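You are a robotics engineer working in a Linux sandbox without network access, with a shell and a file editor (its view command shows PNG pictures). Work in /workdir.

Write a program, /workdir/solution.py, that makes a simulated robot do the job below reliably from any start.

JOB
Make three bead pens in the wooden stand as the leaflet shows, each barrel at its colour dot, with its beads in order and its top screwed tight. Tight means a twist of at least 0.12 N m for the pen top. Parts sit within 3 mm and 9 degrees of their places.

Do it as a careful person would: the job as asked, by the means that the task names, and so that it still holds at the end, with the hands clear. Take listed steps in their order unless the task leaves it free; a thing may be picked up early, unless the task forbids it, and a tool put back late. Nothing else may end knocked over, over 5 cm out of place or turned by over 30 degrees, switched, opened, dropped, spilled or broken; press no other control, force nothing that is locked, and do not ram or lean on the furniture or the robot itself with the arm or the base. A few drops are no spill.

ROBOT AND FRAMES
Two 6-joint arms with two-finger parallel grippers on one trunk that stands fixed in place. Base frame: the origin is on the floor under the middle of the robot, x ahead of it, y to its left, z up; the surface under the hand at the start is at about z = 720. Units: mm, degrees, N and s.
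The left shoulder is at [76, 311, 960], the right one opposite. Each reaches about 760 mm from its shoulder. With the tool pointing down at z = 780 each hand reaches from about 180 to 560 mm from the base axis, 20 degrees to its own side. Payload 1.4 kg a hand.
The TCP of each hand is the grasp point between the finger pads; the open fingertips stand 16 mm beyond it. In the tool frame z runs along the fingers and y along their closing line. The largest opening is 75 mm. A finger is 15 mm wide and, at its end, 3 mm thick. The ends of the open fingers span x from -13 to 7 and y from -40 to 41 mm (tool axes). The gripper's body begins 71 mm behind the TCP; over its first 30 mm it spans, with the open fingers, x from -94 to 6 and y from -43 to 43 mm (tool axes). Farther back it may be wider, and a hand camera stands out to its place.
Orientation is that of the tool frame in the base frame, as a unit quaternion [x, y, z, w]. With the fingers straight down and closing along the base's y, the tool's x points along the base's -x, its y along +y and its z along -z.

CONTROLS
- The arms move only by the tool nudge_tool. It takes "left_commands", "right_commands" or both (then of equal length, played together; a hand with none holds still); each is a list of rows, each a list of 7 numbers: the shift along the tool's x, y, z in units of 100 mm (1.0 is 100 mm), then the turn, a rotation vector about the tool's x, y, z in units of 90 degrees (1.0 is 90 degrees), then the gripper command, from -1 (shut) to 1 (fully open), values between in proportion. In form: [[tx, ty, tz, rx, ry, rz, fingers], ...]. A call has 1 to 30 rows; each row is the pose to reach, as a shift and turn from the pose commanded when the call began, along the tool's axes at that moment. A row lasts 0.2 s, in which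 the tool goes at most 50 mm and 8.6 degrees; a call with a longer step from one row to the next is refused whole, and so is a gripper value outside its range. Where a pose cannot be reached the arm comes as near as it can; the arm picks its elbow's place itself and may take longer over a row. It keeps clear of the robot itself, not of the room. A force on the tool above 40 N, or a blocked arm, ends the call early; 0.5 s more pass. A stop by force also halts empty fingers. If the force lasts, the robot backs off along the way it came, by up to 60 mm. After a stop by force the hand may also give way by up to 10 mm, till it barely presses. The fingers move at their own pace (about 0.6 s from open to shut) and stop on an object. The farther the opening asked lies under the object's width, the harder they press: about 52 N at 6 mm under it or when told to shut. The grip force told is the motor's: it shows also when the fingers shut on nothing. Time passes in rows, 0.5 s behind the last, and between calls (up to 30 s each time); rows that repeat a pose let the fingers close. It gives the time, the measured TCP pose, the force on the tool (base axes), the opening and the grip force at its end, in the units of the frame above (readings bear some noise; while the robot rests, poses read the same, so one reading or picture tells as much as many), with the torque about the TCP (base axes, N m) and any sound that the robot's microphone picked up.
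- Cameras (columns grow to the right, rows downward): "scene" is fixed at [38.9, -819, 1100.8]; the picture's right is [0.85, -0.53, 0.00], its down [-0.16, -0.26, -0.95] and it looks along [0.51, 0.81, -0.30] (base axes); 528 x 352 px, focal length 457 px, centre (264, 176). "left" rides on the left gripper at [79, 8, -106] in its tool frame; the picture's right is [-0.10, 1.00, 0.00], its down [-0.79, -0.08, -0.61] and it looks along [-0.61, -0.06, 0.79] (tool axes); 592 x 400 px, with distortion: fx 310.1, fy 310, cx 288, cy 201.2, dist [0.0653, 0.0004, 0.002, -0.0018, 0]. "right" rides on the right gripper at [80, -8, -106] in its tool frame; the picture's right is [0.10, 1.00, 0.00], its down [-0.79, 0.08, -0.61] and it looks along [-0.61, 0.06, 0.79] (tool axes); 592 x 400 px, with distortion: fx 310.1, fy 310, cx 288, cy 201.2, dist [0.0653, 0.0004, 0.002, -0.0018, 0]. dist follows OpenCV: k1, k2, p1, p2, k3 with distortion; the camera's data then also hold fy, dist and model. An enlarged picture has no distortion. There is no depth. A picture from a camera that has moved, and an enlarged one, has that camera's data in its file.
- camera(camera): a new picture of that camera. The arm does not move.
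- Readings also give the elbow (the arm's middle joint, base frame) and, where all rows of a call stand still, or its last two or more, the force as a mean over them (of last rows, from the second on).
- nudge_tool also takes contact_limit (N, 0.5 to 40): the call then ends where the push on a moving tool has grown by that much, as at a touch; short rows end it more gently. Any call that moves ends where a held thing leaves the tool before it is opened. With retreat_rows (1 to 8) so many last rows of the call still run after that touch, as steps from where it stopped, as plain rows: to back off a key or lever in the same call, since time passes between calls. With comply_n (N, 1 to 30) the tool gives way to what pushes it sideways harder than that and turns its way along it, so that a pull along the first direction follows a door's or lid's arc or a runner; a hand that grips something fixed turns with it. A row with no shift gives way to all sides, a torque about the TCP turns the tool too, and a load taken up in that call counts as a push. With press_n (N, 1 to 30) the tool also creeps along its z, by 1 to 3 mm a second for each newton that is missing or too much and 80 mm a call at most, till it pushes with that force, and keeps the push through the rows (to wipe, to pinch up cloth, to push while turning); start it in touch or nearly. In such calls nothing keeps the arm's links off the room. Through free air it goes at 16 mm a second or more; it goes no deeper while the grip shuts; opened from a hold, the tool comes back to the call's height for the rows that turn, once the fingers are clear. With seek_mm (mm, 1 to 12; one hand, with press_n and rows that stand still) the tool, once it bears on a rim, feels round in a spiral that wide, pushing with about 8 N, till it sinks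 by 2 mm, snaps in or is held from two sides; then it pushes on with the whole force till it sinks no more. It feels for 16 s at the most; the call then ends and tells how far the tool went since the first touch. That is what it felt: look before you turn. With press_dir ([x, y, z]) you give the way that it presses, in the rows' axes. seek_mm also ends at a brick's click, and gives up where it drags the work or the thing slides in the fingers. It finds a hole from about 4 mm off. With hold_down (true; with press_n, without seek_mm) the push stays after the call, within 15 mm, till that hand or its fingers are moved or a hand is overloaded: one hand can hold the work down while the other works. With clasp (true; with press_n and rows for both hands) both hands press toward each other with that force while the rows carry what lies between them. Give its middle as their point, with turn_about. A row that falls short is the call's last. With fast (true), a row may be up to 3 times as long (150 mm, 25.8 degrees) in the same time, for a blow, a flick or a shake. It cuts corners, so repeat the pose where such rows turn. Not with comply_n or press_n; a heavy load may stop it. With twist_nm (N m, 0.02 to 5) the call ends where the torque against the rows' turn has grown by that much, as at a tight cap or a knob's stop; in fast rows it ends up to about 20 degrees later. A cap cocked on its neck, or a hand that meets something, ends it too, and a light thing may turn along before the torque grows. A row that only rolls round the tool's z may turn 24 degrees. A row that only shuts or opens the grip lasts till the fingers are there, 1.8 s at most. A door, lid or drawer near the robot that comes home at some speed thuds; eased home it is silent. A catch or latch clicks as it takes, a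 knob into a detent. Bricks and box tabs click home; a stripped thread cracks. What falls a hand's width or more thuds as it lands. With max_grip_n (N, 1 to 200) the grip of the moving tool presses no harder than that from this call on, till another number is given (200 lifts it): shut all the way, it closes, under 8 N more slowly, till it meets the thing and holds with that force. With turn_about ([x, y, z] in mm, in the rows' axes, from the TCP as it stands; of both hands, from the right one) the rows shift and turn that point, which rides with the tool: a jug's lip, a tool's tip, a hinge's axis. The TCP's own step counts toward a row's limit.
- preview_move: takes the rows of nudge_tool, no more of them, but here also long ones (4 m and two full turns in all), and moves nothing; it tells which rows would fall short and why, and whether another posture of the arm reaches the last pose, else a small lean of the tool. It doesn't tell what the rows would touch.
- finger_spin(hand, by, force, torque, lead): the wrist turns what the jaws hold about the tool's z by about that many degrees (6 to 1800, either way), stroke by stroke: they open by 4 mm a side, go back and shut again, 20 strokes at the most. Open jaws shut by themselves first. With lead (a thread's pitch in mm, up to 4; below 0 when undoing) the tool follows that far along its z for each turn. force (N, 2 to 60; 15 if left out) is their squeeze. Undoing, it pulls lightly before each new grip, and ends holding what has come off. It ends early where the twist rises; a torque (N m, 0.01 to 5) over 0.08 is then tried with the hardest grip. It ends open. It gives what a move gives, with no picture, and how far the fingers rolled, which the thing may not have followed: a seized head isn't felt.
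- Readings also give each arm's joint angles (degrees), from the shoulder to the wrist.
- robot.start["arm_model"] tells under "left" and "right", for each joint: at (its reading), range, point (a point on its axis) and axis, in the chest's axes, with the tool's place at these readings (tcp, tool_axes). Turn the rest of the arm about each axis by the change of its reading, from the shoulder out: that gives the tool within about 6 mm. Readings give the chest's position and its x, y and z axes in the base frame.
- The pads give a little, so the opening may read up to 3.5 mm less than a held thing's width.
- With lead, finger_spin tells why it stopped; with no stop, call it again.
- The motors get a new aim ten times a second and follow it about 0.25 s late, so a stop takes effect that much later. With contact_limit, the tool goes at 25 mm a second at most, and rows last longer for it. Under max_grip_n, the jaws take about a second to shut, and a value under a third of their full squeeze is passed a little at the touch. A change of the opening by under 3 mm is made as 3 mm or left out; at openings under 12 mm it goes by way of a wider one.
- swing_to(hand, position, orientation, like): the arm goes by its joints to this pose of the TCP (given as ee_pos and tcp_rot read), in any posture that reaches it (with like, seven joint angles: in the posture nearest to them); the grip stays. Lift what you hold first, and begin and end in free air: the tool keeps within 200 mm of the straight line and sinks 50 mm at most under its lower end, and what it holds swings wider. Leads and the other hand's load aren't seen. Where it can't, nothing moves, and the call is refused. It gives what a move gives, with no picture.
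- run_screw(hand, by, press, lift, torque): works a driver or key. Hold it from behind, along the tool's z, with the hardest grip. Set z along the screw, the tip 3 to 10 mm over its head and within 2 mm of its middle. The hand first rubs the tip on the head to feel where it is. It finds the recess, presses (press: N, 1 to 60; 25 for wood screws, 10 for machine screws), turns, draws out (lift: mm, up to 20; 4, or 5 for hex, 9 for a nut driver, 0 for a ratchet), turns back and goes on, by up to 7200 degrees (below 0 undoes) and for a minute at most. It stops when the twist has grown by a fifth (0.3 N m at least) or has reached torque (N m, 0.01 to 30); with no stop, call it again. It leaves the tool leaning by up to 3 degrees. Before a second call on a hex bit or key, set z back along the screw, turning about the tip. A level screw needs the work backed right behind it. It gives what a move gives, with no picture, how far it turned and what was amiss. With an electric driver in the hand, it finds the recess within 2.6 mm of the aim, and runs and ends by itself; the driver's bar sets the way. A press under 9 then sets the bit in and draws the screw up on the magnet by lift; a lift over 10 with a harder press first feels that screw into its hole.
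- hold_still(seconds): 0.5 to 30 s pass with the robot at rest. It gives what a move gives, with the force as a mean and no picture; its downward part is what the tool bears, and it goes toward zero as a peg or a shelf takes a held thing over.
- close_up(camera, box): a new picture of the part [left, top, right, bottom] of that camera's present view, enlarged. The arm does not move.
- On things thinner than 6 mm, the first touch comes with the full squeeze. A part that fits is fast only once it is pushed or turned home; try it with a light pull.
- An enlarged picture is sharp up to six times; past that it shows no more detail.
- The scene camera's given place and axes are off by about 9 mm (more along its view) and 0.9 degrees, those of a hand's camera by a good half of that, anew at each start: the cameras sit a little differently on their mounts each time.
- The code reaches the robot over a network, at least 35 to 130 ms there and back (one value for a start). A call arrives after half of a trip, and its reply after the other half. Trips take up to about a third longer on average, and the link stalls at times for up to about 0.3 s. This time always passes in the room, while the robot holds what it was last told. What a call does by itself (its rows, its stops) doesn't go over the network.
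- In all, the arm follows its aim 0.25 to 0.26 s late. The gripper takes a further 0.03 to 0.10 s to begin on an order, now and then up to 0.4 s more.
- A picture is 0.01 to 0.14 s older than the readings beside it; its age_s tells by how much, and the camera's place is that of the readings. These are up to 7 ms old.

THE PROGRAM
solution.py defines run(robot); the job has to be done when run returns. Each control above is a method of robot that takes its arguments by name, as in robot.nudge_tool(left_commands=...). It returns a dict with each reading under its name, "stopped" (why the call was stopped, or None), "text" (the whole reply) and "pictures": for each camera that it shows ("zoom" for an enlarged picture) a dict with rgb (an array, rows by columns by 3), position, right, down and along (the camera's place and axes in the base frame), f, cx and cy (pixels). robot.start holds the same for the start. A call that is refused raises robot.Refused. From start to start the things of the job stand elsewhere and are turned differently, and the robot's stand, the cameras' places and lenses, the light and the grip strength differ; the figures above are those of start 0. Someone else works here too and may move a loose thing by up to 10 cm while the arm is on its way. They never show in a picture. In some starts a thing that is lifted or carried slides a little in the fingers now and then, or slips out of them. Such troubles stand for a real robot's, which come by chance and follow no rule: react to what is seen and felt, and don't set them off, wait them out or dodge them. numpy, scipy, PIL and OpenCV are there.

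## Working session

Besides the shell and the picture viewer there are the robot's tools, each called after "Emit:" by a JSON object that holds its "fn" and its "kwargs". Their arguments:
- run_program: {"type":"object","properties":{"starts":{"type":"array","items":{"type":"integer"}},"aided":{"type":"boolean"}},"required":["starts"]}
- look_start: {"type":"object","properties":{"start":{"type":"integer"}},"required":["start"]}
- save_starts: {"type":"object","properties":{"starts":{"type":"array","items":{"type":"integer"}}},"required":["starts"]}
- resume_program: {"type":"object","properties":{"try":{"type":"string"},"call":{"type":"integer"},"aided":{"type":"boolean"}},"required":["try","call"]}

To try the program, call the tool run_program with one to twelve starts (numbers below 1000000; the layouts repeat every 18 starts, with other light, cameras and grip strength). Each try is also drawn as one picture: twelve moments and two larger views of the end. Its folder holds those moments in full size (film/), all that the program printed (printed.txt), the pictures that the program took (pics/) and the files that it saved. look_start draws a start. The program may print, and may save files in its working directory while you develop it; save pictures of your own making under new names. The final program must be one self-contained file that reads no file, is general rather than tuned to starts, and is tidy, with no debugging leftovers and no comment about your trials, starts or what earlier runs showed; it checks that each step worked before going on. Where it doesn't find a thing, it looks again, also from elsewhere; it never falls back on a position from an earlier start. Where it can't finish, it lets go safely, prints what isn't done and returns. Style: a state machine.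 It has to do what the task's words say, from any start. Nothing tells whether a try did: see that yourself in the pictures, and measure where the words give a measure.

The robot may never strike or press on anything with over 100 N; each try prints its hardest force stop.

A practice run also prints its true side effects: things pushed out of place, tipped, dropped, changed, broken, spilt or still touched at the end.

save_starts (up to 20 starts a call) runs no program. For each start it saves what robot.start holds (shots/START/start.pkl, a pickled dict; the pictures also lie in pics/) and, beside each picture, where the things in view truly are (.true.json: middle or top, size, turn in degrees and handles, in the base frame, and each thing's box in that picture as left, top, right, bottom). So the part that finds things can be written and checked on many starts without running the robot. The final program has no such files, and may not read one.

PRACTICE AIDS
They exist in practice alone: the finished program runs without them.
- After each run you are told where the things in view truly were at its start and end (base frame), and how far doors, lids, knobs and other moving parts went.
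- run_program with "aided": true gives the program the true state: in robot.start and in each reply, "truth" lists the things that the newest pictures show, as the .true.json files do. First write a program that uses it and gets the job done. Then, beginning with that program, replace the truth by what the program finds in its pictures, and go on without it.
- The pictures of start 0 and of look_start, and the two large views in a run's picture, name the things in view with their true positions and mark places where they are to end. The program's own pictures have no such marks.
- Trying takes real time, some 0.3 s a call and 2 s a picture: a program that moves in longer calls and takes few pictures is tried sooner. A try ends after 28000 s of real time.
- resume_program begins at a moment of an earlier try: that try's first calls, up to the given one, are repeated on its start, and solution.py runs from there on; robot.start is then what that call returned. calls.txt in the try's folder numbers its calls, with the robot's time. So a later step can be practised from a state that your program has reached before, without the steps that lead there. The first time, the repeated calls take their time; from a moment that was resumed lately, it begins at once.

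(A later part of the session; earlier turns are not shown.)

```bash
cd /workdir; cat src/80_job.py src/55_grips.py
```

```text
# ---------------------------------------------------------------- the job, as a state machine

MOST_SETBACKS = 10


class Job(Worker):
    """Each state is a method that returns the next state; any trouble leads to the state recover."""

    def __init__(self, robot):
        super().__init__(robot)
        self.faults = (Trouble, robot.Refused)
        self.pen = self.kind = self.part = self.stance = None
        self.last_seen = self.failed = None
        self.tally = Counter()
        self.given_up = []

    def run(self):
        state = self.look_round
        while state:
            try:
                dbg('STATE', state.__name__, self.pen and self.pen.colour, self.kind, max(arm.reply['time_s'] for arm in self.arms))
                HOOK(self, state)
                state = state()
            except self.faults as trouble:
                print("Trouble:", trouble)
                dbg('TROUBLE', trouble)
                self.failed = state.__name__
                self.tally[self.pen, self.kind] += 1
                state = self.recover if self.setbacks < MOST_SETBACKS + 4 else self.finish

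    @property
    def setbacks(self):
        """How often the present step has been held up."""
        return self.tally[self.pen, self.kind]

    def in_turn(self, *choices):
        """The first choice at first, and the next one after each setback."""
        return choices[self.setbacks % len(choices)]

    def look_round(self):
        self.survey()
        return self.choose

    def choose(self):
        """Goes by the leaflet: the barrels, the beads layer by layer, the tops, and then the screwing."""
        pens = [pen for pen in self.room.pens if not pen.tight and pen not in self.given_up]
        if not pens:
            return self.finish
        self.pen = min(pens, key=lambda pen: pen.seated + pen.layers)
        self.kind = self.pen.due
        if self.setbacks >= MOST_SETBACKS:
            return self.give_up
        if self.kind is None:
            return self.screw
        if self.kind == "barrel":
            return self.fetch_barrel
        return self.fetch if self.listed(self.kind) else self.search_table

    def search_table(self):
        """Looks all over the table for a part of the kind that is due."""
        if not self.look_everywhere(self.kind):
            self.tally[self.pen, self.kind] += 3
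            raise Trouble("no %s part is to be found" % self.kind)
        return self.fetch

    def look_again(self):
        """Finds out what has become of a bead or top that is no longer where it was listed."""
        self.room.parts = [part for part in self.room.parts if part is not self.part]
        self.look_near(self.kind, self.last_seen)
        return self.choose

    def fetch_barrel(self):
        self.part = self.find_barrel(self.pen.colour)
        grip = barrel_grip(self.room, self.part, self.pen)
        if not grip:
            raise Trouble("the %s barrel is out of reach" % self.pen.colour)
        self.park(self.room.other(grip.arm))
        self.take_barrel(self.part, grip)
        return self.place

    def fetch(self):
        """Takes the handiest part of the kind that is due; one that lies badly is first moved."""
        plans = [(plan_grip(self.room, part, self.pen), part) for part in self.listed(self.kind)]
        grip, self.part = min(plans, key=lambda plan: plan[0].cost if plan[0] else np.inf)
        self.last_seen = self.part.centre
        for again in (False, True):
            if grip is None:
                raise Trouble("the %s part is out of reach" % self.kind)
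            dbg('grip', self.kind, grip.direct, grip.arm.side, self.part.centre, grip.yaw, grip.tilt, grip.last_tilt, grip.cost)
            self.room.tried.append(grip)
            self.park(self.room.other(grip.arm))
            self.confirm(self.part, self.reach_for(self.part, grip))
            if again or self.part.suits(grip.yaw):
                break
            self.room.tried.pop()
            grip = plan_grip(self.room, self.part, self.pen)
        self.take(self.part, grip)
        return self.place if grip.direct else self.move

    def move(self):
        """Puts the held part down where it can be taken better."""
        self.last_seen = self.set_down(self.pen)
        self.tally[self.pen, self.kind] += 1
        return self.look_again

    def place(self):
        self.last_seen = self.pen.socket.at
        self.held.tries += 1
        self.park(self.room.other(self.held.arm))
        if self.kind == "barrel":
            self.seat(self.pen, self.in_turn(105, 75, 125, 55))
        else:
            self.thread(self.pen, self.in_turn(58, 58, 70, 48))
        return self.check

    def check(self):
        """Looks whether the part has come to its place."""
        pen = self.pen
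        if not self.has_layer(pen, pen.layers if pen.seated else -1, self.watcher):
            raise Trouble("the %s part is not on the %s pen" % (self.kind, pen.colour))
        pen.layers += pen.seated
        pen.seated = True
        return self.choose

    def screw(self):
        for arm in self.arms:
            arm.opening = 30
            self.park(arm)
        choices = stances(self.room, self.pen)
        if not choices:
            raise Trouble("the hands cannot both reach the %s pen" % self.pen.colour)
        self.stance = stance = self.in_turn(*choices[:4])
        dbg('stance', stance.holder.side, stance.yaw, stance.tilt, stance.first, stance.last)
        self.hold_barrel(self.pen, stance, self.in_turn(2.0, 5.0, 0.0))
        self.tighten(self.pen, stance)
        return self.leave

    def leave(self):
        stance, self.stance = self.stance, None
        self.leave_pen(stance)
        if self.pen.tight and not self.has_layer(self.pen, 4):
            self.pen.tight = False
            raise Trouble("the %s pen does not stand complete" % self.pen.colour)
        return self.choose if self.pen.tight else self.inspect

    def recover(self):
        """Takes the hands away from the work, and decides how to go on."""
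        if self.pen is None:
            return self.look_round
        if self.stance:
            return self.leave
        if self.held:
            self.held.arm.rise(25, pace=5)
            if self.held.lost:
                self.last_seen, self.held = self.held.arm.pose()[0], None
        if self.failed in ("check", "leave") or (self.failed == "place" and self.setbacks > 1):
            return self.inspect
        return self.resume

    def inspect(self):
        """Looks whether the stand has been moved, or the pen has lost its last part."""
        self.find_pens()
        if self.pen.layers and not self.has_layer(self.pen, self.pen.layers - 1):
            self.pen.layers -= 1
            self.pen.turned = self.pen.excess = 0.0
        return self.resume

    def resume(self):
        """Tries the step again, with a new grip if the old one is in doubt."""
        held = self.held
        if not held:
            return self.look_again if self.kind in KINDS and self.failed != "search_table" else self.choose
        if self.setbacks >= MOST_SETBACKS:
            return self.give_up
        sound = held.grip.direct and held.tries < 2 and not held.shifted and self.kind == self.pen.due
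        return self.place if held.part.barrel or sound else self.move

    def give_up(self):
        """Leaves a pen unfinished, with nothing in the hands, and goes on with the others."""
        if self.held and self.held.part.barrel:
            self.put_back()
        elif self.held:
            self.set_down(self.pen)
        self.given_up.append(self.pen)
        return self.choose

    def finish(self):
        for arm in self.arms:
            try:
                self.park(arm)
            except self.faults:
                print("The %s hand could not be taken home." % arm.side)
        done = [pen.colour for pen in self.room.pens if pen.tight]
        for colour in LEAFLET:
            if colour not in done:
                print("Not done: the %s pen." % colour)


def run(robot):
    Job(robot).run()

# ---------------------------------------------------------------- choosing how to hold things

# The cost of putting a part down once more on its way.
DETOUR = 25.0


@dataclass
class Grip:
    """A way to take a part: the tool's pose on it, and the tilt and heading at which it is let go."""
    arm: Arm
    p: np.ndarray
    yaw: float
    tilt: float
    cost: float
    last_tilt: float = 0.0
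    last_yaw: float = 0.0
    direct: bool = True

    @property
    def rot(self):
        return attitude(self.yaw, self.tilt)


def jaws_for(shape):
    return shape.width + 10


def pinch_points(rise, tilts):
    """For each tilt the point between the pads, rise above their lowest corner, that is safest to aim at."""
    sin, cos = np.sin(np.radians(tilts)), np.cos(np.radians(tilts))
    inset = np.minimum(1.5 + (rise - 1.5 * (sin + cos)) / (2 * np.maximum(sin, 0.01)), 5.2)
    depth = (rise - (inset - TIP_WIDTH * (sin < 0)) * sin) / cos
    return HEEL - np.stack([inset, 0 * inset, depth], -1)


def pinch_poses(room, part, yaws, tilts):
    """Where the TCP goes to pinch a part low down, and how deep in the pads the part then sits."""
    rot, shifts = attitude(yaws, tilts), np.array([0, -3, -6, 3, 6])[:, None]
    p = part.centre - (rot @ pinch_points(part.rest, tilts)[..., None])[..., 0] + shifts[..., None] * level(yaws)
    tips = p[..., None, :] + finger_points(jaws_for(part.shape))[:58] @ rot.swapaxes(-1, -2)
    p[..., 2] += np.maximum((np.where(room.off_mat(tips) < 2, MAT_Z, TABLE_Z) - tips[..., 2]).max(-1), 0)
    inset, _, depth = np.moveaxis(HEEL - np.einsum("kni,nij->knj", part.centre - p, rot), -1, 0)
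    depth = np.minimum.reduce([depth, inset, (TIP_WIDTH - inset + depth) / np.sqrt(2)])
    best = (np.minimum(depth, 4) - 0.2 * np.abs(shifts)).argmax(0), np.arange(len(yaws))
    return p[best], depth[best] + 2.5 * (part.shape is CAP and part.upright)


def grips(room, arm, part, tilts, yaws=None):
    """The ways in which an arm can take a part, with their costs."""
    azimuth = heading(part.centre - arm.chain.base)
    if yaws is None and part.shape is FACETED:
        yaws = (part.facing + 30 + np.add.outer(np.arange(0, 360, 60), [-7, 0, 7])).ravel()
    elif yaws is None:
        yaws = azimuth + np.arange(-110, 111, 10)
    yaws, tilts = (grid.ravel() for grid in np.meshgrid(yaws, tilts))
    (p, depth), rot = pinch_poses(room, part, yaws, tilts), attitude(yaws, tilts)
    q, cost = room.postures(arm, np.array([p, p + 45 * UP]), rot)
    cost = cost.mean(0) + (wrap(yaws - azimuth) / 50) ** 2 + np.where(depth > 1, np.maximum(3.2 - depth, 0) * 4, np.inf)
    cost += 10 * room.hidden(p + rot @ arm.mount_at, part.centre, [part])
    for old in room.tried:
        unlike = np.linalg.norm(np.c_[p - old.p, wrap(yaws - old.yaw), 1.5 * (tilts - old.tilt)], axis=1) / 25
        cost += 12 * (old.arm is arm) * np.exp(-unlike ** 2)
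    usable = np.flatnonzero(np.isfinite(cost))
    if len(usable) == 0:
        return []
    gaps = room.clearance(arm, q[:, usable], jaws_for(part.shape), [part], hands_gap=-np.inf).min(0)
    return [Grip(arm, p[k], yaws[k], tilts[k], cost[k] + max(6 - gap, 0) ** 2 / 3, tilts[k])
            for k, gap in zip(usable, gaps) if gap > 0]


def stretch(q):
    """A cost for postures in which the arm is too straight to be moved finely."""
    return (np.maximum(STRETCHED - q[..., 2], 0) / 12) ** 2


def threading_yaws(room, arm, pen, tilts):
    """For each tilt the best heading of an arm at a pen's rod, and its cost."""
    swings = np.arange(-40, 41, 10)
    yaws = heading(pen.tip - arm.chain.base) + swings
    rot = attitude(*np.meshgrid(yaws, tilts))
    p = pen.tip + np.array([35, -8])[:, None, None, None] * UP - rot @ [2, 0, 12]
    q, cost = room.postures(arm, p, rot)
    cost = cost.max(0) + stretch(q[1]) + ((swings + 10 * arm.sign) / 25) ** 2
    return {tilt: (yaws[row.argmin()], row.min()) for tilt, row in zip(tilts, cost)}


def best_grip(room, part, pen):
    """The best way to take an upright part and bring it to a pen with the same hand, or None."""
    tilts, found = np.arange(0, 46, 5), []
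    for arm in room.arms:
        at_rod = threading_yaws(room, arm, pen, tilts)
        for grip in grips(room, arm, part, tilts):
            grip.cost += at_rod[grip.tilt][1] + ((grip.tilt - 20) / 20) ** 2
            found.append(grip)
    return min((grip for grip in found if np.isfinite(grip.cost)), key=lambda grip: grip.cost, default=None)


def moving_grip(room, part):
    """The best way to take a part that is to be put down elsewhere and, if it can be, stood up; or None."""
    found, tilts = [], np.arange(-50, 51, 5)
    if part.axis[2] < -0.9:
        ways = [(None, 70.0)]
    elif part.upright:
        ways = [(None, 0.0)]
    else:
        ends = [part.axis] if part.shape is CAP else [part.axis, -part.axis]
        ways = [([heading(sense * end)], sense * np.degrees(np.arccos(end[2]))) for end in ends for sense in (1, -1)]
    for arm, (yaws, slope) in itertools.product(room.arms, ways + [(None, 360.0)] * (not part.upright)):
        for grip in grips(room, arm, part, tilts, yaws):
            grip.last_tilt, grip.direct = np.clip(grip.tilt + slope, -25, 50), False
            short = abs(grip.tilt + slope - grip.last_tilt) / (24 if part.shape is CAP else 16)
            if short > 1:
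                grip.last_tilt, grip.cost = max(grip.tilt, -5), grip.cost + 40
            else:
                grip.cost += 5 * short ** 2
            grip.cost += DETOUR + ((grip.tilt - 15) / 30) ** 2 + ((grip.last_tilt - 15) / 25) ** 2
            found.append(grip)
    return min(found, key=lambda grip: grip.cost, default=None)


def plan_grip(room, part, pen):
    """How to take a bead or top: straight to a pen if that goes well, or else to move it first; or None."""
    grip = part.upright and best_grip(room, part, pen)
    return grip if grip and grip.cost < DETOUR else moving_grip(room, part)


def free_spot(room, held, pen):
    """A place on the mat and a heading for putting a held part down, from where it can best go on to a pen."""
    arm, tilt, found = held.arm, held.grip.last_tilt, []
    spots = room.on_board([(x, y, MAT_Z) for x in range(-135, 96, 23) for y in range(-180, 391, 30)])
    spots = spots[room.gaps(spots + 7 * UP) > 24]
    swings = np.arange(-90, 91, 15)
    yaws = heading(spots - arm.chain.base)[:, None] + swings
    rot = attitude(yaws, tilt)
    p = spots[:, None] + UP - rot @ held.lowest(tilt)
    q, cost = room.postures(arm, np.array([p, p + 40 * UP]), rot)
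    farness = np.linalg.norm(spots - pen.socket.at, axis=1)[:, None] / 100
    cost = cost.sum(0) + stretch(q[0]) + farness + (swings / 60) ** 2
    while np.isfinite(cost).any() and len(found) < 20:
        row, column = at = np.unravel_index(cost.argmin(), cost.shape)
        own_cost, cost[at] = cost[at], np.inf
        if room.clearance(arm, q[0][at], 30, hands_gap=-np.inf) < 4.5:
            continue
        alike = np.linalg.norm(spots - spots[row], axis=1) < 70, np.abs(swings - swings[column]) < 35
        cost[np.outer(*alike)] = np.inf
        if room.way_to(arm, p[at] + 40 * UP, yaws[at], tilt, held.load, least=6.0) is None:
            continue
        axis = rot[at] @ held.axis
        stands = axis[2] > 0.85 or (axis[2] < -0.85 and held.part.shape is not CAP)
        grip = plan_grip(room, Part(held.part.kind, Mark(spots[row] + 7 * UP, 1), 0, UP if stands else axis), pen)
        found.append((own_cost + (grip.cost if grip else 200), spots[row], yaws[at]))
        if grip and grip.cost < 4:
            break
    if not found:
        raise Trouble("no place to put the %s part down" % held.part.kind)
    dbg('  spots', len(found), min(f[0] for f in found))
    return min(found, key=lambda choice: choice[0])[1:]


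def barrel_grip(room, barrel, pen):
    """The best way to take an upright barrel under its neck and bring it to its socket, or None."""
    found, tilts = [], np.arange(35, 61, 5)
    for arm in room.arms:
        ends = []
        for neck, rise in ((barrel.mark.at, 0), (pen.neck, 15)):
            p, swings = neck - (BARREL_GRIP - rise) * UP, np.arange(-40, 41, 10)
            yaws = heading(p - arm.chain.base) + swings
            q, cost = room.postures(arm, np.array([p, p + 45 * UP])[:, None, None], attitude(*np.meshgrid(yaws, tilts)))
            gaps = room.clearance(arm, q[0], 32, [barrel], hands_gap=-np.inf)
            ends.append((yaws, cost.sum(0) + stretch(q[0]) + np.maximum(14 - gaps, 0) + (swings / 25) ** 2))
        for row, tilt in enumerate(tilts):
            cost = sum(cost[row].min() for _, cost in ends) + abs(tilt - 48) / 10
            yaw, last_yaw = (yaws[cost[row].argmin()] for yaws, cost in ends)
            found.append(Grip(arm, barrel.mark.at - BARREL_GRIP * UP, yaw, tilt, cost, tilt, last_yaw))
    return min((grip for grip in found if np.isfinite(grip.cost)), key=lambda grip: grip.cost, default=None)


@dataclass
class Stance:
    """How one hand holds a barrel still while the other turns the top from one heading to another."""
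    holder: Arm
    yaw: float
    turner: Arm
    tilt: float
    first: float
    last: float

    @property
    def point(self):
        return pinch_points(TURN_RISE, self.tilt)


def standoff(pen, yaw):
    """The pose from which a hand with this heading goes round a pen's barrel."""
    return pen.waist + 6 * UP - 24 * level(yaw) - attitude(yaw, HOLD_TILT) @ HOLD_POINT, yaw, HOLD_TILT


def stances(room, pen):
    """For each way to hold a pen's barrel the best way to screw its top, the best first."""
    found = []
    for holder in room.arms:
        turner = room.other(holder)
        yaws = -holder.sign * np.arange(-30, 101, 10.0)
        rot = attitude(yaws, HOLD_TILT)
        q, cost = room.postures(holder, pen.waist - rot @ HOLD_POINT, rot)
        gaps = room.clearance(holder, q, 24, [pen], hands_gap=-np.inf)
        cost = cost + stretch(q) + np.where(gaps > 3, np.maximum(8 - gaps, 0), np.inf)
        sweep, tilts = np.arange(-130, 131, 10.0), np.arange(0, 61, 5.0)
        rot = attitude(*np.meshgrid(sweep, tilts))
        reach = (rot @ pinch_points(TURN_RISE, tilts)[:, None, :, None])[..., 0]
        turning, strain = room.postures(turner, pen.crown - reach, rot)
        strain += stretch(turning) + np.maximum(14 - room.clearance(turner, turning, 22, [pen], hands_gap=-np.inf), 0)
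        usable = strain < 12
        for k in np.flatnonzero(np.isfinite(cost)):
            if room.way_to(holder, *standoff(pen, yaws[k]), least=6.0) is None:
                continue
            gaps, own = np.full(strain.shape, -np.inf), []
            gaps[usable] = apart(body(holder, q[k], 10), body(turner, turning[usable], 22)).min(-1)
            costs = strain + (np.maximum(12 - gaps, 0) / 3) ** 2 + cost[k] + tilts[:, None] / 30
            for count in range(4, 11):
                total = np.lib.stride_tricks.sliding_window_view(costs, count, 1).max(-1) - 4 * np.log((count - 1) / 9)
                row, column = np.unravel_index(total.argmin(), total.shape)
                own.append((total[row, column], tilts[row], sweep[column + count - 1], sweep[column]))
            total, *stroke = min(own)
            found.append((total, Stance(holder, yaws[k], turner, *stroke)))
    dbg('merit', np.array(sorted(m for m, _ in found)))
    return [stance for total, stance in sorted(found, key=lambda pair: pair[0]) if total < 30]
```

```bash
cd /workdir; cat src/50_room.py; cat dev/fe.py dev/fd.py dev/ms.py dev/ed.py
```

```text
# ---------------------------------------------------------------- the room and ways through it

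@dataclass(eq=False)
class Part:
    """A loose bead, top or barrel. Its mark lies rise above its middle; axis is None while unknown."""
    kind: str
    mark: Mark
    rise: float = 0.0
    axis: np.ndarray = None
    facing: float = 0.0
    barrel: bool = False

    @property
    def centre(self):
        return self.mark.at - self.rise * UP

    @property
    def shape(self):
        return KINDS[self.kind][0]

    @property
    def upright(self):
        return self.axis is not None and self.axis[2] > 0.98

    @property
    def rest(self):
        """How far its middle is above what it lies on."""
        if self.axis is None:
            return self.shape.height / 2
        return -(self.shape.hull(self.facing) @ frame(self.axis).T)[:, 2].min()

    def suits(self, yaw):
        """Whether a hand with this heading would close squarely on it."""
        return self.shape is not FACETED or not self.upright or abs(wrap(yaw - self.facing - 30, 60)) < 13


@dataclass(eq=False)
class Pen:
    """A place in the stand and what has been built there."""
    colour: str
    socket: Mark
    seated: bool = False
    layers: int = 0
    turned: float = 0.0
    excess: float = 0.0
    tight: bool = False

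    @property
    def due(self):
        """What it needs next: its barrel, a kind of part, or None for the screwing."""
        return ("barrel", *LEAFLET[self.colour], None)[self.seated + self.layers]

    @property
    def neck(self):
        return self.socket.at * [1, 1, 0] + (SOCKET_FLOOR_Z + BARREL_LENGTH - COLLAR) * UP

    @property
    def tip(self):
        return self.neck + (COLLAR + ROD_LENGTH) * UP

    @property
    def waist(self):
        return self.socket.at * [1, 1, 0] + HOLD_Z * UP

    @property
    def crown(self):
        """The middle of its top."""
        return self.filled(4) + (CAP.height / 2 + 0.5) * UP

    def filled(self, count):
        """The point of the rod up to which its first beads reach."""
        return self.neck + (COLLAR + sum(KINDS[kind][0].height for kind in LEAFLET[self.colour][:count])) * UP

    def middle(self, layer):
        return self.crown if layer == 4 else (self.filled(layer) + self.filled(layer + 1)) / 2

    def hulls(self, layer):
        """Points that span the part of a layer, and points that span what is under it."""
        barrel = self.neck + np.vstack([circle(BARREL_RADIUS, z) for z in (COLLAR, -14)])
        return [self.middle(k) + KINDS[LEAFLET[self.colour][k]][0].hull() if k >= 0 else barrel
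                for k in (layer, layer - 1)]


def finger_points(opening):
    """Points on the skin of both fingers, in the tool's frame."""
    return np.array([(x, side * (opening / 2 + y), z) for z, front, thickness in FINGER
                     for x in np.linspace(FINGERTIP[0], front, 3 + int(-front / 14))
                     for side in (-1, 1) for y in (0, thickness / 2, thickness)])


def hand_balls():
    """Balls (x, y, z, radius) that fill the gripper's body, its motor and its camera."""
    body = [(x, y, -86, 17) for x in (-8, -32, -56, -80) for y in (-28, 0, 28)]
    motor = [(-44, 0, z, 33) for z in (-120, -140, -160)]
    bracket = [(x, 0, -141 + x / 14, 8) for x in (0, 15, 30, 45, 60)]
    camera = [(x, y, z, 8) for x, z in ((86, -114), (94, -124), (75, -122), (83, -133)) for y in (-13, 0, 13)]
    return np.array(body + motor + bracket + camera, float)


def body(arm, q, opening, load=(), shift=np.zeros(3)):
    """Centres and radii of balls that stand for an arm at joint angles q, with what it carries."""
    p, rot, axes, joints = arm.chain.links(q)
    p = p + rot @ shift
    fingers = finger_points(opening)
    balls = np.vstack([np.c_[fingers, np.zeros(len(fingers))], hand_balls(), *load])
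    share = np.linspace(0, 1, 9)[:, None]
    forearm = joints[..., 2:3, :] * (1 - share) + joints[..., 3:4, :] * share
    wrist = joints[..., 4:5, :] + np.array([[-22], [0], [22]]) * axes[..., 4:5, :]
    link = (wrist[..., :1, :] + joints[..., 3:4, :]) / 2
    centres = np.concatenate([p[..., None, :] + balls[:, :3] @ rot.swapaxes(-1, -2), forearm, link, wrist], -2)
    return centres, np.r_[balls[:, 3], np.full(9, 47.0), np.full(4, 40.0)]


def apart(still, moving):
    """The gap between each ball of the moving body and the still one."""
    (their_centres, their_radii), (centres, radii) = still, moving
    return np.min([cKDTree(their_centres[their_radii == r]).query(centres, distance_upper_bound=150)[0] - r
                   for r in np.unique(their_radii)], 0) - radii


def box_distance(points, low, high):
    out = np.maximum(low - points, points - high)
    return np.linalg.norm(np.maximum(out, 0), axis=-1) + np.minimum(out.max(-1), 0)


class Room:
    """What is known to stand where, and which poses and paths keep clear of it."""

    def __init__(self, arms):
        self.arms = arms
        self.pens, self.parts, self.barrels = [], [], []
        self.tried, self.empty_grips = [], []
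        self.origin, self.axes = np.array([520.0, 0.0, 0.0]), np.eye(3)

    def other(self, arm):
        return self.arms[arm is self.arms[0]]

    def align(self):
        """Takes the board's place from the sockets."""
        at = np.array(sorted((pen.socket.at for pen in self.pens), key=lambda p: p[1]))
        self.origin, self.axes = at.mean(0) * [1, 1, 0], turn(UP, heading(at[-1] - at[0]) - 90)

    def on_board(self, points):
        return self.origin + np.asarray(points, float) @ self.axes.T

    def local(self, points):
        return (points - self.origin) @ self.axes

    def off_mat(self, points):
        """How far points are outside the mat's edge; below zero within."""
        return box_distance(self.local(points)[..., :2], *MAT[:, :2])

    def floor(self, points):
        return np.where(self.off_mat(points) < 0, MAT_Z, TABLE_Z)

    def gaps(self, points, ignore=()):
        """The distance of points from the nearest thing on the table."""
        posts = [(part.centre, 0, 9.5) for part in self.parts if part not in ignore]
        for barrel in self.barrels:
            if barrel not in ignore:
                posts += [(barrel.mark.at - 75 * UP, 75, 5), (barrel.mark.at, COLLAR + ROD_LENGTH, 2)]
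        for pen in self.pens:
            if pen.seated and pen not in ignore:
                posts += [(pen.neck - 50 * UP, 50, 5), (pen.neck + 10 * UP, 54, 9.5 if pen.layers else 2)]
        posts += [(pin, 4, 1.5) for pin in self.on_board(PINS)]
        local = self.local(points)
        gaps = box_distance(points, *PLATE)
        for low, high in FIXTURES:
            gaps = np.minimum(gaps, box_distance(local, low, high))
        for foot, height, radius in posts:
            gaps = np.minimum(gaps, box_distance(points, foot, foot + height * UP) - radius)
        return gaps

    def clearance(self, arm, q, opening, ignore=(), load=(), hands_gap=20.0):
        """How far an arm at q keeps from everything; fingertips count as 6 mm off the mat when on it.

        The robot keeps clear of itself by its readings, so these count for the plate and the other arm.
        """
        centres, radii = body(arm, q + arm.bend(q), opening, load, arm.errors[12:15])
        local = self.local(centres)
        floor = np.minimum(box_distance(local, *MAT), box_distance(local, *TABLE)) + 6 * (radii == 0)
        as_read, other = body(arm, q, opening, load), self.other(arm)
        gaps = np.minimum.reduce([self.gaps(centres, ignore), floor, box_distance(as_read[0], *PLATE) - PLATE_MARGIN])
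        if np.isfinite(hands_gap):
            gaps = np.minimum(gaps, apart(body(other, other.q, other.width), as_read) + radii - hands_gap)
        return (gaps - radii).min(-1)

    @staticmethod
    def postures(arm, p, rot):
        """Joint angles for tool poses, and a cost that is endless out of reach and grows near limits."""
        q, miss = arm.joints_for(p, rot)
        limits = arm.chain.limits + np.outer(np.arange(6) == 2, [16, -18])
        room = np.minimum(q - limits[:, 0], limits[:, 1] - q).min(-1)
        return q, np.where((miss < 0.5) & (room > 4), np.maximum(1 - room / 24, 0) ** 2 * 3, np.inf)

    def way_to(self, arm, p, yaw, tilt, load=(), hands_gap=20.0, least=4.0):
        """A joint path to a pose: the lowest that keeps clear, or else the one that keeps clearest; or None."""
        here, axes = arm.pose()
        ends = [(here, *yaw_and_tilt(axes)), (p, yaw, tilt)]
        best = None
        for height, back in [(0, 0)] + list(itertools.product((810, 870, 930, 980), (0, 50, 110))):
            stops = []
            for at, its_yaw, its_tilt in ends:
                if at[2] < height - 10:
                    top = at * [1, 1, 0] + height * UP - back * unit((at - arm.chain.base) * [1, 1, 0])
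                    top[0] = max(top[0], BEFORE_PLATE)
                    stops.append((top, its_yaw, its_tilt))
            if height and not stops:
                continue
            path, miss = arm.route(stops + ends[1:])
            if miss.max() > 1 or path[:, 2].max() > 160:
                continue
            whole = np.vstack([arm.q, path])
            gaps = self.clearance(arm, whole, max(arm.width, arm.opening), (), load, hands_gap)
            steps = np.linalg.norm(np.diff(arm.chain.pose(whole)[0], axis=0), axis=1)
            gone = np.r_[0, np.cumsum(steps)]
            need = np.minimum(28, np.minimum(gaps[0] + 0.2 * gone, gaps[-1] + 0.2 * (gone[-1] - gone)) - 4)
            spare = (gaps - need).min()
            if spare >= 0:
                return path
            if gaps[1:-1].min(initial=99) > least and (best is None or spare > best[0]):
                best = spare, path

    def hidden(self, eye, target, ignore):
        """Whether something stands in the line of sight, for one eye or many."""
        sight = target + np.linspace(0.1, 1, 30)[:, None] * (eye - target)[..., None, :]
        return self.gaps(sight, ignore).min(-1) < 4

    def viewpoints(self, arm, target, yaw, tilt, distance, ignore=(), sway=(40, 20, 70)):
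        """Tool poses (position, yaw, tilt) that show the target, those nearest to the wish first."""
        steps = np.array(list(itertools.product(*(np.linspace(-1, 1, n) for n in (9, 7, 5)))))
        yaws, tilts, distances = (steps * sway + [yaw, tilt, distance]).T
        rot = attitude(yaws, tilts)
        eye = target - distances[:, None] * (rot @ arm.mount_axes @ unit(np.array([0, -0.33, 1])))
        p = eye - rot @ arm.mount_at
        q, cost = self.postures(arm, p, rot)
        cost = cost + (steps ** 2) @ [3, 1.5, 1]
        if any(isinstance(thing, Pen) for thing in ignore):
            cost[np.abs(unit((eye - target) * [1, 1, 0]) @ self.axes[:, 0]) < 0.24] += 4
        for k in np.argsort(cost)[:np.isfinite(cost).sum()]:
            if not self.hidden(eye[k], target, ignore) and self.clearance(arm, q[k], arm.opening) > 25:
                yield p[k], yaws[k], tilts[k]
from ms import *
import types
D=pickle.load(open('/tmp/fd.pkl','rb'))
def mk(d):
    patch=S.Patch.__new__(S.Patch); patch.__dict__.update(d['patch']); patch.image=np.float32(d['img']); patch.view=types.SimpleNamespace(at=d['at'])
    part=S.rim(patch.flat(d['centre']+S.KINDS[d['kind']][0].hull()))
    return patch,(patch,d['p'],d['rot'],d['width'],part)
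if __name__=='__main__':
    R=[]
    for d in D:
        patch,args=mk(d); sh,sc,cov=S.fingers_near(*args); R.append((sc,sh,cov))
    pickle.dump(R,open('/tmp/fr0.pkl','wb'))
    sc=np.array([r[0] for r in R]); print(np.percentile(sc,[0,1,2,5,10,25,50]))
    for run in dict.fromkeys(d['run'] for d in D):
        s=[r[0] for r,d in zip(R,D) if d['run']==run]; print(run,np.percentile(s,[0,25,50]).round(2),end=' | ')
    ims=[]; seen=Counter() if 0 else {}
    for k in np.argsort(sc):
        d=D[k]; seen[d['run']]=seen.get(d['run'],0)+1
        if seen[d['run']]>3: continue
        patch,args=mk(d); near=1 if (d['at']-d['p'])@d['rot'][:,1]>0 else -1; ends=d['p']+S.finger_ends(d['width'])[::near]@d['rot'].T
        sure=patch.flat(ends[0][4:].mean(0))+S.circle(4)[:,:2]
        like=S.finger_likeness(patch,sure); print(d['run'],d['n'],R[k][0].round(2),np.median(patch.sample(sure),0).round(2))
        patch.image=patch.image**0.6
        ims+=[label(draw(patch,(R[k][2],(255,0,0))),'%s %d %.2f'%(d['run'],d['n'],R[k][0])),np.uint8(np.dstack([like]*3)*255)]
        if len(ims)>=24: break
    sheet(ims,6)
# dataset of side views for the finger finder
from ms import *
import re,sys
out=[]
for run in sorted(os.path.basename(r) for r in glob.glob('/workdir/runs/04[01]_*')):
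    L,V,view=lazy(run); kind=None; k=0; seq=0
    for l in open('/workdir/runs/%s/dbg.txt'%run):
        w=l.split()
        if len(w)>4 and w[1]=='STATE' and w[2]=='place': kind=w[4]; k=0; seq=int(w[0])
        fail='from the side' in l
        if fail or 'held own' in l:
            k+=1
            if k>2 and not fail: continue
            n=int(w[0]); m=max(c for c in V if c<n); own,side=view(m),view(n); arm=own.arm; shape=S.KINDS[kind][0]
            p,rot=arm.true_pose(own.q); tilt=S.yaw_and_tilt(rot)[1]
            centre=p+rot@S.pinch_points(shape.height/2,np.array(max(tilt,0.)))
            patch=S.Patch(own,centre,detail=6.0); shift,score,_=S.fit_outline(patch,centre,shape,7)
            centre=S.meeting(own.planes(patch.pixel(shift)),centre,(2,2,2))
            patch=S.Patch(side,centre,(34,34),5.0)
            img=np.float16(patch.image); patch.image=None; side.rgb=None; side.arm=None
            out.append(dict(run=run[-3:].strip('t'),n=n,seq=seq,kind=kind,fail=fail,img=img,patch={k:v for k,v in patch.__dict__.items() if k!='view'},at=side.at,p=p,rot=rot,width=arm.width,part=None,centre=centre))
    print(run,len(out),flush=True)
pickle.dump(out,open('/tmp/fd.pkl','wb'))
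from sn import *
import cv2
def lazy(run):
    L=pickle.load(open('/workdir/runs/%s/log.pkl'%run,'rb'))
    files=sorted(glob.glob('/workdir/runs/%s/pics/*_zoom.png'%run),key=lambda f:int(os.path.basename(f).split('_')[0]))[-len(L['views']):]
    for pic in L['start']['pictures'].values():
        if pic['rgb'] is None: pic['rgb']=np.zeros((400,592,3),np.uint8)
    V={v['call']:(f,v) for f,v in zip(files,L['views'])}
    def view(call):
        f,v=V[call]; arm=S.Arm(Fake(L['start']),v['side']); arm.errors=v['errors']; arm.white=v['white']; arm.q=v['q']; arm.width=v['width']
        w=S.View(arm,v['q'],dict(v['pic'],rgb=np.array(Image.open(f).convert('RGB')))); w.tag=v['tag']; w.call=call; return w
    return L,V,view
def before(run,call):
    f=max((f for f in glob.glob('/workdir/runs/%s/snap_*.pkl'%run) if int(re.findall(r'(\d+)\.pkl',f)[0])<=call),key=lambda f:int(re.findall(r'(\d+)\.pkl',f)[0]))
    return S.unsnap(Fake(None),f)
def draw(patch,*sets,scale=1):
    im=np.uint8(np.clip(patch.image*200,0,255)).copy()
    im=cv2.resize(im,None,fx=scale,fy=scale,interpolation=cv2.INTER_LINEAR)
    for pts,col in sets:
        for p in np.atleast_2d(pts):
            c=(patch.middle+p*[1,-1]*patch.detail+.5)*scale; cv2.circle(im,(int(c[0]),int(c[1])),1,col,-1)
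    return im
def sheet(ims,cols,name='/tmp/m.png'):
    h=max(i.shape[0] for i in ims); w=max(i.shape[1] for i in ims); W=np.zeros((h*((len(ims)+cols-1)//cols),w*min(cols,len(ims)),3),np.uint8)
    for k,i in enumerate(ims): W[k//cols*h:k//cols*h+i.shape[0],k%cols*w:k%cols*w+i.shape[1]]=i
    Image.fromarray(W).save(name)
def label(im,t): cv2.putText(im,t,(2,12),0,0.42,(255,0,0),1); return im
if __name__=='__main__':
    run='035_start36'; L,V,view=lazy(run); ims=[]
    for n in (456,466,472):
        own,side=view(n),view(n+1); j=before(run,n); pen=j.room.pens[2]; arm=own.arm
        p,rot=arm.pose(); centre=p+rot@(S.pinch_points(7,20.)+[-1,0,0])
        patch=S.Patch(side,centre,(30,30),6.0)
        shift,score,outline=S.finger_near(patch,p,rot,arm.width,10); off=patch.room(shift)-centre
        tip=pen.tip+[2.6,2.1,-2]; seen=S.rod_near(side,tip,20,8)
        print(n,shift,score,off,seen.score,side.at,centre, S.yaw_and_tilt(rot))
        ims.append(draw(patch,(outline,(255,0,0)),(patch.flat(tip),(0,0,255)),(patch.flat(side.at+side.ray(seen.pixel)*200),(0,255,0)),(S.rim(patch.flat(centre+off+S.ROUND.hull()))[0],(255,255,0))))
        patch=S.Patch(own,centre,(30,30),6.0)
        ims.append(draw(patch,(patch.flat(p+S.finger_points(arm.width)@rot.T),(255,0,0)),(patch.flat(tip-off),(0,0,255)),(S.rim(patch.flat(centre+S.ROUND.hull()))[0],(255,255,0))))
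    sheet(ims,4)
def sub(p,pairs):
    p='/workdir/src/'+p; s=open(p).read()
    for a,b in pairs:
        assert s.count(a)==1,(p,a,s.count(a))
        s=s.replace(a,b)
    open(p,'w').write(s)
def between(p,start,end,new):
    p='/workdir/src/'+p; s=open(p).read(); a=s.index(start); b=s.index(end,a) if end else len(s)
    open(p,'w').write(s[:a]+new+s[b:])
```

```bash
cd /workdir; cat src/60_survey.py; ls /tmp/fd.pkl /tmp/fr0.pkl; df -h /workdir | tail -1
```

```text
# ---------------------------------------------------------------- looking round

# Where the cameras look: a point of the board's left half, the hand's swing and tilt, and the distance.
STATIONS = ((-155, 330, 0, 0, 280), (10, 320, -15, 15, 260), (0, 90, 15, 20, 270), (-150, 100, 25, 0, 280),
            (-15, 0, -15, 35, 240))
FAR_STATIONS = ((110, 40, -40, 15, 260), (140, 230, 0, 20, 280), (80, 450, 0, 15, 280), (-110, 520, 10, 0, 280),
                (-170, 230, -30, 0, 230), (-90, 20, -40, 0, 230))


class Scout:
    """Moves the cameras about, and keeps the room and the calibration up with what they show."""

    def __init__(self, robot):
        self.arms = [Arm(robot, side) for side in ("left", "right")]
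        self.room = Room(self.arms)
        self.calibration = Calibration(self.arms)
        self.held = None
        self.tips = []
        self.views, self.visited = [], []

    # ---- moving

    def travel(self, arm, p, yaw, tilt, **margins):
        load = self.held.load if self.held and self.held.arm is arm else ()
        for _ in range(2):
            if not arm.in_step:
                arm.resync()
            path = self.room.way_to(arm, p, yaw, tilt, load, **margins)
            if path is None:
                raise Trouble("no clear way for the %s arm" % arm.side)
            if arm.follow(path):
                return
        raise Trouble("the %s arm did not get through" % arm.side)

    def park(self, arm):
        home = np.array([255.0, 410.0 * arm.sign, 960.0])
        if np.linalg.norm(arm.pose()[0] - home) > 25:
            self.travel(arm, home, 20.0 * arm.sign, 5.0, least=0.0)

    def face(self, arm, target, yaw, tilt, distance, **wishes):
        """Brings an arm's camera to bear on a target; tells whether it could."""
        for pose in itertools.islice(self.room.viewpoints(arm, target, yaw, tilt, distance, **wishes), 3):
            try:
                self.travel(arm, *pose)
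                return True
            except Trouble:
                continue
        return False

    def azimuth(self, arm, point):
        return heading(point - arm.chain.base)

    # ---- the first survey

    def measure_fingers(self, arm):
        """Notes where the open fingertips show, until they have been seen well twice."""
        if sum(seen.view.arm is arm for seen in self.tips) < 4:
            view = arm.look(2.4, at=arm.locate(HEEL))
            pair = [fingertip(view, side, arm.width) for side in (-1, 1)]
            if all(pair):
                self.tips += pair

    def find_stand(self):
        """Sets the board's rough place from the first sockets that a wide picture shows."""
        views, found = [], []
        for x, y, tilt in ((290, 200, 8), (350, 150, 20), (240, 150, 0), (380, 300, 20)):
            for arm in self.arms:
                arm.opening = FULL_OPENING
                at = np.array([x, y * arm.sign, 960.0])
                self.travel(arm, at, -20.0 * arm.sign, tilt)
                views.append(arm.look())
                arm.white = mat_colour([view for view in views if view.arm is arm])
                self.measure_fingers(arm)
                found += sockets(views[-1])
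            if len(found) >= 2:
                break
        else:
            raise Trouble("the stand is not to be seen")
        offsets = {colour + " socket": (1 - k) * SOCKET_PITCH for k, colour in enumerate(LEAFLET)}
        self.room.origin = np.median([seen.anchor * [1, 1, 0] - [0, offsets[seen.kind], 0] for seen in found], 0)
        return views

    def sweep(self, arm, stations):
        """Pictures of an arm's half of the board, in postures like those of its work."""
        views = []
        self.park(self.room.other(arm))
        for x, y, swing, tilt, distance in stations:
            target = self.room.on_board([x, y * arm.sign, STAND_TOP_Z + 5])
            if self.face(arm, target, self.azimuth(arm, target) + swing * arm.sign, tilt, distance):
                views += [arm.look()] + [arm.look(2.4, centre=np.array([column, 0])) for column in (172, 412)]
                self.measure_fingers(arm)
        return views

    def survey(self):
        views = self.find_stand()
        for arm in self.arms:
            views += self.sweep(arm, STATIONS)
            arm.white = mat_colour([view for view in views if view.arm is arm and view.f < 400])
        self.calibrate(views)
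        self.list_barrels(views)
        self.views, self.visited = views, [part.centre for part in self.room.parts]
        for kind in KINDS:
            self.follow_leads(kind)

    def calibrate(self, views):
        """Calibrates on the things that are one of a kind, then on all sockets and upright beads."""
        seen = [one for view in views for one in sockets(view) + upright_beads(view)]
        single = [one for one in seen if sum(one.kind in layers for layers in LEAFLET.values()) < 2]
        for chosen, apart, leeway in ((single, np.inf, 2.0), (seen, 7.0, 0.3)):
            self.calibration = Calibration(self.arms)
            for one in self.tips:
                self.calibration.add(one, noise=0.12)
            groups = self.group(chosen, apart)
            marks = [self.mark(group, leeway) for group in groups]
            self.room.pens = []
            for colour in LEAFLET:
                own = [mark for mark, group in zip(marks, groups) if group[0].kind == colour + " socket"]
                if not own:
                    raise Trouble("the %s dot is not to be seen" % colour)
                self.room.pens.append(Pen(colour, own[0]))
            row = sorted((pen.socket for pen in self.room.pens), key=lambda mark: mark.at[1])
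            self.calibration.spans = [(a, b, SOCKET_PITCH) for a, b in zip(row, row[1:])]
            self.calibration.solve(12)
            self.room.align()
            for view in views:
                view.place()
        self.room.parts = []
        for mark, group in zip(marks, groups):
            kind = group[0].kind
            if len(group) > 1 and self.missing(kind) > 0:
                self.room.parts.append(Part(kind, mark, KINDS[kind][0].mouth, UP))

    def resting(self, seen):
        """Where the anchor of something seen is, given that it rests on the mat or on the table."""
        at = seen.view.on_level(seen.pixel, seen.anchor[2])
        if seen.kind in KINDS and self.room.off_mat(at) > 3:
            return seen.view.on_level(seen.pixel, seen.anchor[2] - MAT_Z + TABLE_Z)
        return at

    def group(self, seen, apart):
        """Sorts sightings into groups that show the same thing, the best seen first."""
        groups = []
        for one in sorted(seen, key=lambda one: -one.score):
            for group in groups:
                if group[0].kind == one.kind and np.linalg.norm(self.resting(group[0]) - self.resting(one)) < apart:
                    group.append(one)
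                    break
            else:
                groups.append([one])
        return sorted(groups, key=lambda group: -sum(one.score for one in group))

    def mark(self, group, leeway):
        """A new mark for a group of sightings, which go into the calibration."""
        at = np.median([self.resting(one) for one in group], 0)
        at[2] = self.resting(group[0])[2]
        mark = Mark(at, 4.0 if group[0].kind in KINDS and abs(self.room.off_mat(at) - 3) < 4 else leeway)
        for one in group:
            self.calibration.add(one, mark, 0.3 + 0.3 / one.view.scale(at))
        return mark

    def list_barrels(self, views):
        neck = self.room.on_board(RACK + (BARREL_LENGTH - COLLAR) * UP)
        seen = [one for view in views if view.shows(neck, -60) for one in barrels_near(view, neck)]
        self.room.barrels = []
        for colour in (pen.colour for pen in self.room.pens if not pen.seated):
            for group in self.group([one for one in seen if one.kind == colour + " barrel"], 7.0)[:1]:
                self.room.barrels.append(Part(colour, self.mark(group, 1.5), axis=UP, barrel=True))
        self.calibration.solve(2)

    def find_barrel(self, colour):
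        """The barrel of a colour; the rack is looked at anew if it is not listed."""
        if all(barrel.kind != colour for barrel in self.room.barrels):
            neck = self.room.on_board(RACK + (BARREL_LENGTH - COLLAR) * UP)
            self.list_barrels(self.surroundings(neck, 30))
        for barrel in self.room.barrels:
            if barrel.kind == colour:
                return barrel
        raise Trouble("the %s barrel is not to be found" % colour)

    def find_pens(self):
        """Looks whether the stand has been moved, and if so notes where its sockets are now."""
        views = self.surroundings(self.room.origin + STAND_TOP_Z * UP, 30)
        for pen in self.room.pens:
            if pen.seated:
                anchor, seen = pen.neck, [barrel_near(view, pen.colour, pen.neck, 40) for view in views]
            else:
                anchor = pen.socket.at
                seen = [one for view in views for one in sockets(view) if one.kind == pen.colour + " socket"]
            planes = [plane for one in seen if one for plane in one.view.planes(one.pixel)]
            if len(planes) > 2:
                shift = (meeting(planes, anchor, (50, 50, 2)) - anchor) * [1, 1, 0]
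                dbg('pen moved', pen.colour, shift)
                if np.linalg.norm(shift) > 5:
                    pen.socket = Mark(pen.socket.at + shift, pen.socket.leeway)
        self.room.align()

    # ---- finding beads and tops

    def listed(self, kind):
        return [part for part in self.room.parts if part.kind == kind]

    def missing(self, kind):
        """How many parts of a kind the pens still need beyond those that are listed."""
        return sum(LEAFLET[pen.colour][pen.layers:].count(kind) for pen in self.room.pens) - len(self.listed(kind))

    def nearer_arm(self, point):
        return self.arms[int(point[1] < 0)]

    def follow_leads(self, kind):
        """Studies the likeliest new places that the latest views show, until no part of a kind is missing."""
        if self.missing(kind) <= 0:
            return
        seen, rest = [], KINDS[kind][0].height / 2
        for view in self.views:
            view.place()
            places = view.on_level(view.project(likely_places(view, kind)), MAT_Z + rest)
            seen += filter(None, (part_near(view, kind, at, 6) for at in places[self.room.gaps(places) > 0]))
        places = [np.median([self.resting(one) for one in group], 0) for group in self.group(seen, 7.0)]
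        fresh = (at for at in places if all(np.linalg.norm(at - old) > 10 for old in self.visited))
        for at in itertools.islice(fresh, self.missing(kind) + 3):
            if self.missing(kind) > 0:
                self.study(kind, at)

    def study(self, kind, at):
        """Looks closely at a place and lists the part that lies there, with the way it lies."""
        arm, shape, sightings, looks = self.nearer_arm(at), KINDS[kind][0], [], 0
        self.visited.append(at)
        if sum(np.linalg.norm(at - old) < 8 for old in self.room.empty_grips) > 1:
            return
        self.park(self.room.other(arm))
        for swing in (0, 55, -55, 100, -100):
            if looks - len(sightings) == 2 or len(sightings) == 3:
                break
            if not self.face(arm, at, self.azimuth(arm, at) + swing, 5, 200, sway=(30, 45, 60)):
                continue
            view, looks = arm.look(4, at=at), looks + 1
            for bead in upright_beads(view):
                if bead.score > 0.5 and np.linalg.norm(self.resting(bead) - at) < 14:
                    dbg('study upright', kind, bead.kind, bead.score)
                    return self.enter([bead], KINDS[bead.kind][0].mouth, UP)
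            seen = part_near(view, kind, view.on_level(view.project(at), MAT_Z + shape.height / 2), 9)
            dbg('study', kind, at, seen and seen.score)
            if seen:
                sightings.append(seen)
                at = self.resting(seen)
        if sightings:
            axis, score = resting_axis(sightings, shape)
            if score > (0.5 if is_grey(kind) else 0.62) + 0.08 * (len(sightings) == 1):
                self.enter(sightings, 0.0, axis)

    def enter(self, sightings, rise, axis):
        """Lists a part in place of any other that was thought to be there."""
        part = Part(sightings[0].kind, self.mark(sightings, 0.7), rise, axis, heading(axis))
        self.calibration.solve(2)
        self.room.parts = [old for old in self.room.parts if np.linalg.norm(old.centre - part.centre) > 9] + [part]

    def surroundings(self, at, tilt=0):
        """Wide pictures of the table round a point."""
        arm, views = self.room.other(self.held.arm) if self.held else self.nearer_arm(at), []
        self.park(self.room.other(arm))
        for swing in (-25, 25):
            if self.face(arm, at, self.azimuth(arm, at) + swing, tilt, 300):
                views.append(arm.look())
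        return views

    def search(self, kind, views):
        self.views, self.visited = views, [part.centre for part in self.room.parts]
        self.follow_leads(kind)

    def look_near(self, kind, last_seen):
        """Looks for a missing part at and round the place where it was last seen."""
        at = last_seen * [1, 1, 0] + (self.room.floor(last_seen) + 7) * UP
        if self.room.gaps(at) > 0:
            self.study(kind, at)
        if self.missing(kind) > 0:
            self.search(kind, self.surroundings(at))

    def look_everywhere(self, kind):
        """Looks ever farther afield until a part of this kind is listed; tells whether it is."""
        for stations, arm in itertools.product((STATIONS, FAR_STATIONS), self.arms):
            self.search(kind, self.sweep(arm, stations))
            if self.listed(kind):
                return True
        return False

    def confirm(self, part, view):
        """Checks in a close view that a part still lies as listed, and refines its place."""
        beads = [bead for bead in upright_beads(view) if bead.kind == part.kind] if part.rise else []
        seen = min(beads, key=lambda bead: np.linalg.norm(bead.anchor - part.mark.at), default=None)
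        if seen is None or np.linalg.norm(self.resting(seen) - part.mark.at) > 10:
            patch = Patch(view, part.centre, (22, 22))
            shift, score, _ = fit_outline(patch, part.centre, part.shape, 7, part.axis)
            gap = colour_gap(body_colour(patch, shift, 0.4 * part.shape.width), KINDS[part.kind][1])
            dbg('confirm by outline', part.kind, score, gap)
            if score < 0.36 or gap > 0.6:
                raise Trouble("the %s part is not where it was" % part.kind)
            at = view.on_level(patch.pixel(shift), part.centre[2]) + part.rise * UP
            seen = Seen(part.kind, view, view.project(at), at, score)
        at = view.on_level(seen.pixel, part.mark.at[2])
        dbg('confirm', part.kind, seen.score, at - part.mark.at)
        if np.linalg.norm(at - part.mark.at) > 4:
            part.mark = Mark(at, part.mark.leeway)
        self.calibration.add(seen, part.mark, 0.2)
        self.calibration.solve(2)
        view.place()
        part.facing = fit_outline(Patch(view, part.centre), part.centre, part.shape, 2.0, part.axis)[2]
/tmp/fd.pkl
/tmp/fr0.pkl
/dev/vda        252G  8.7G   73G  11% /
```

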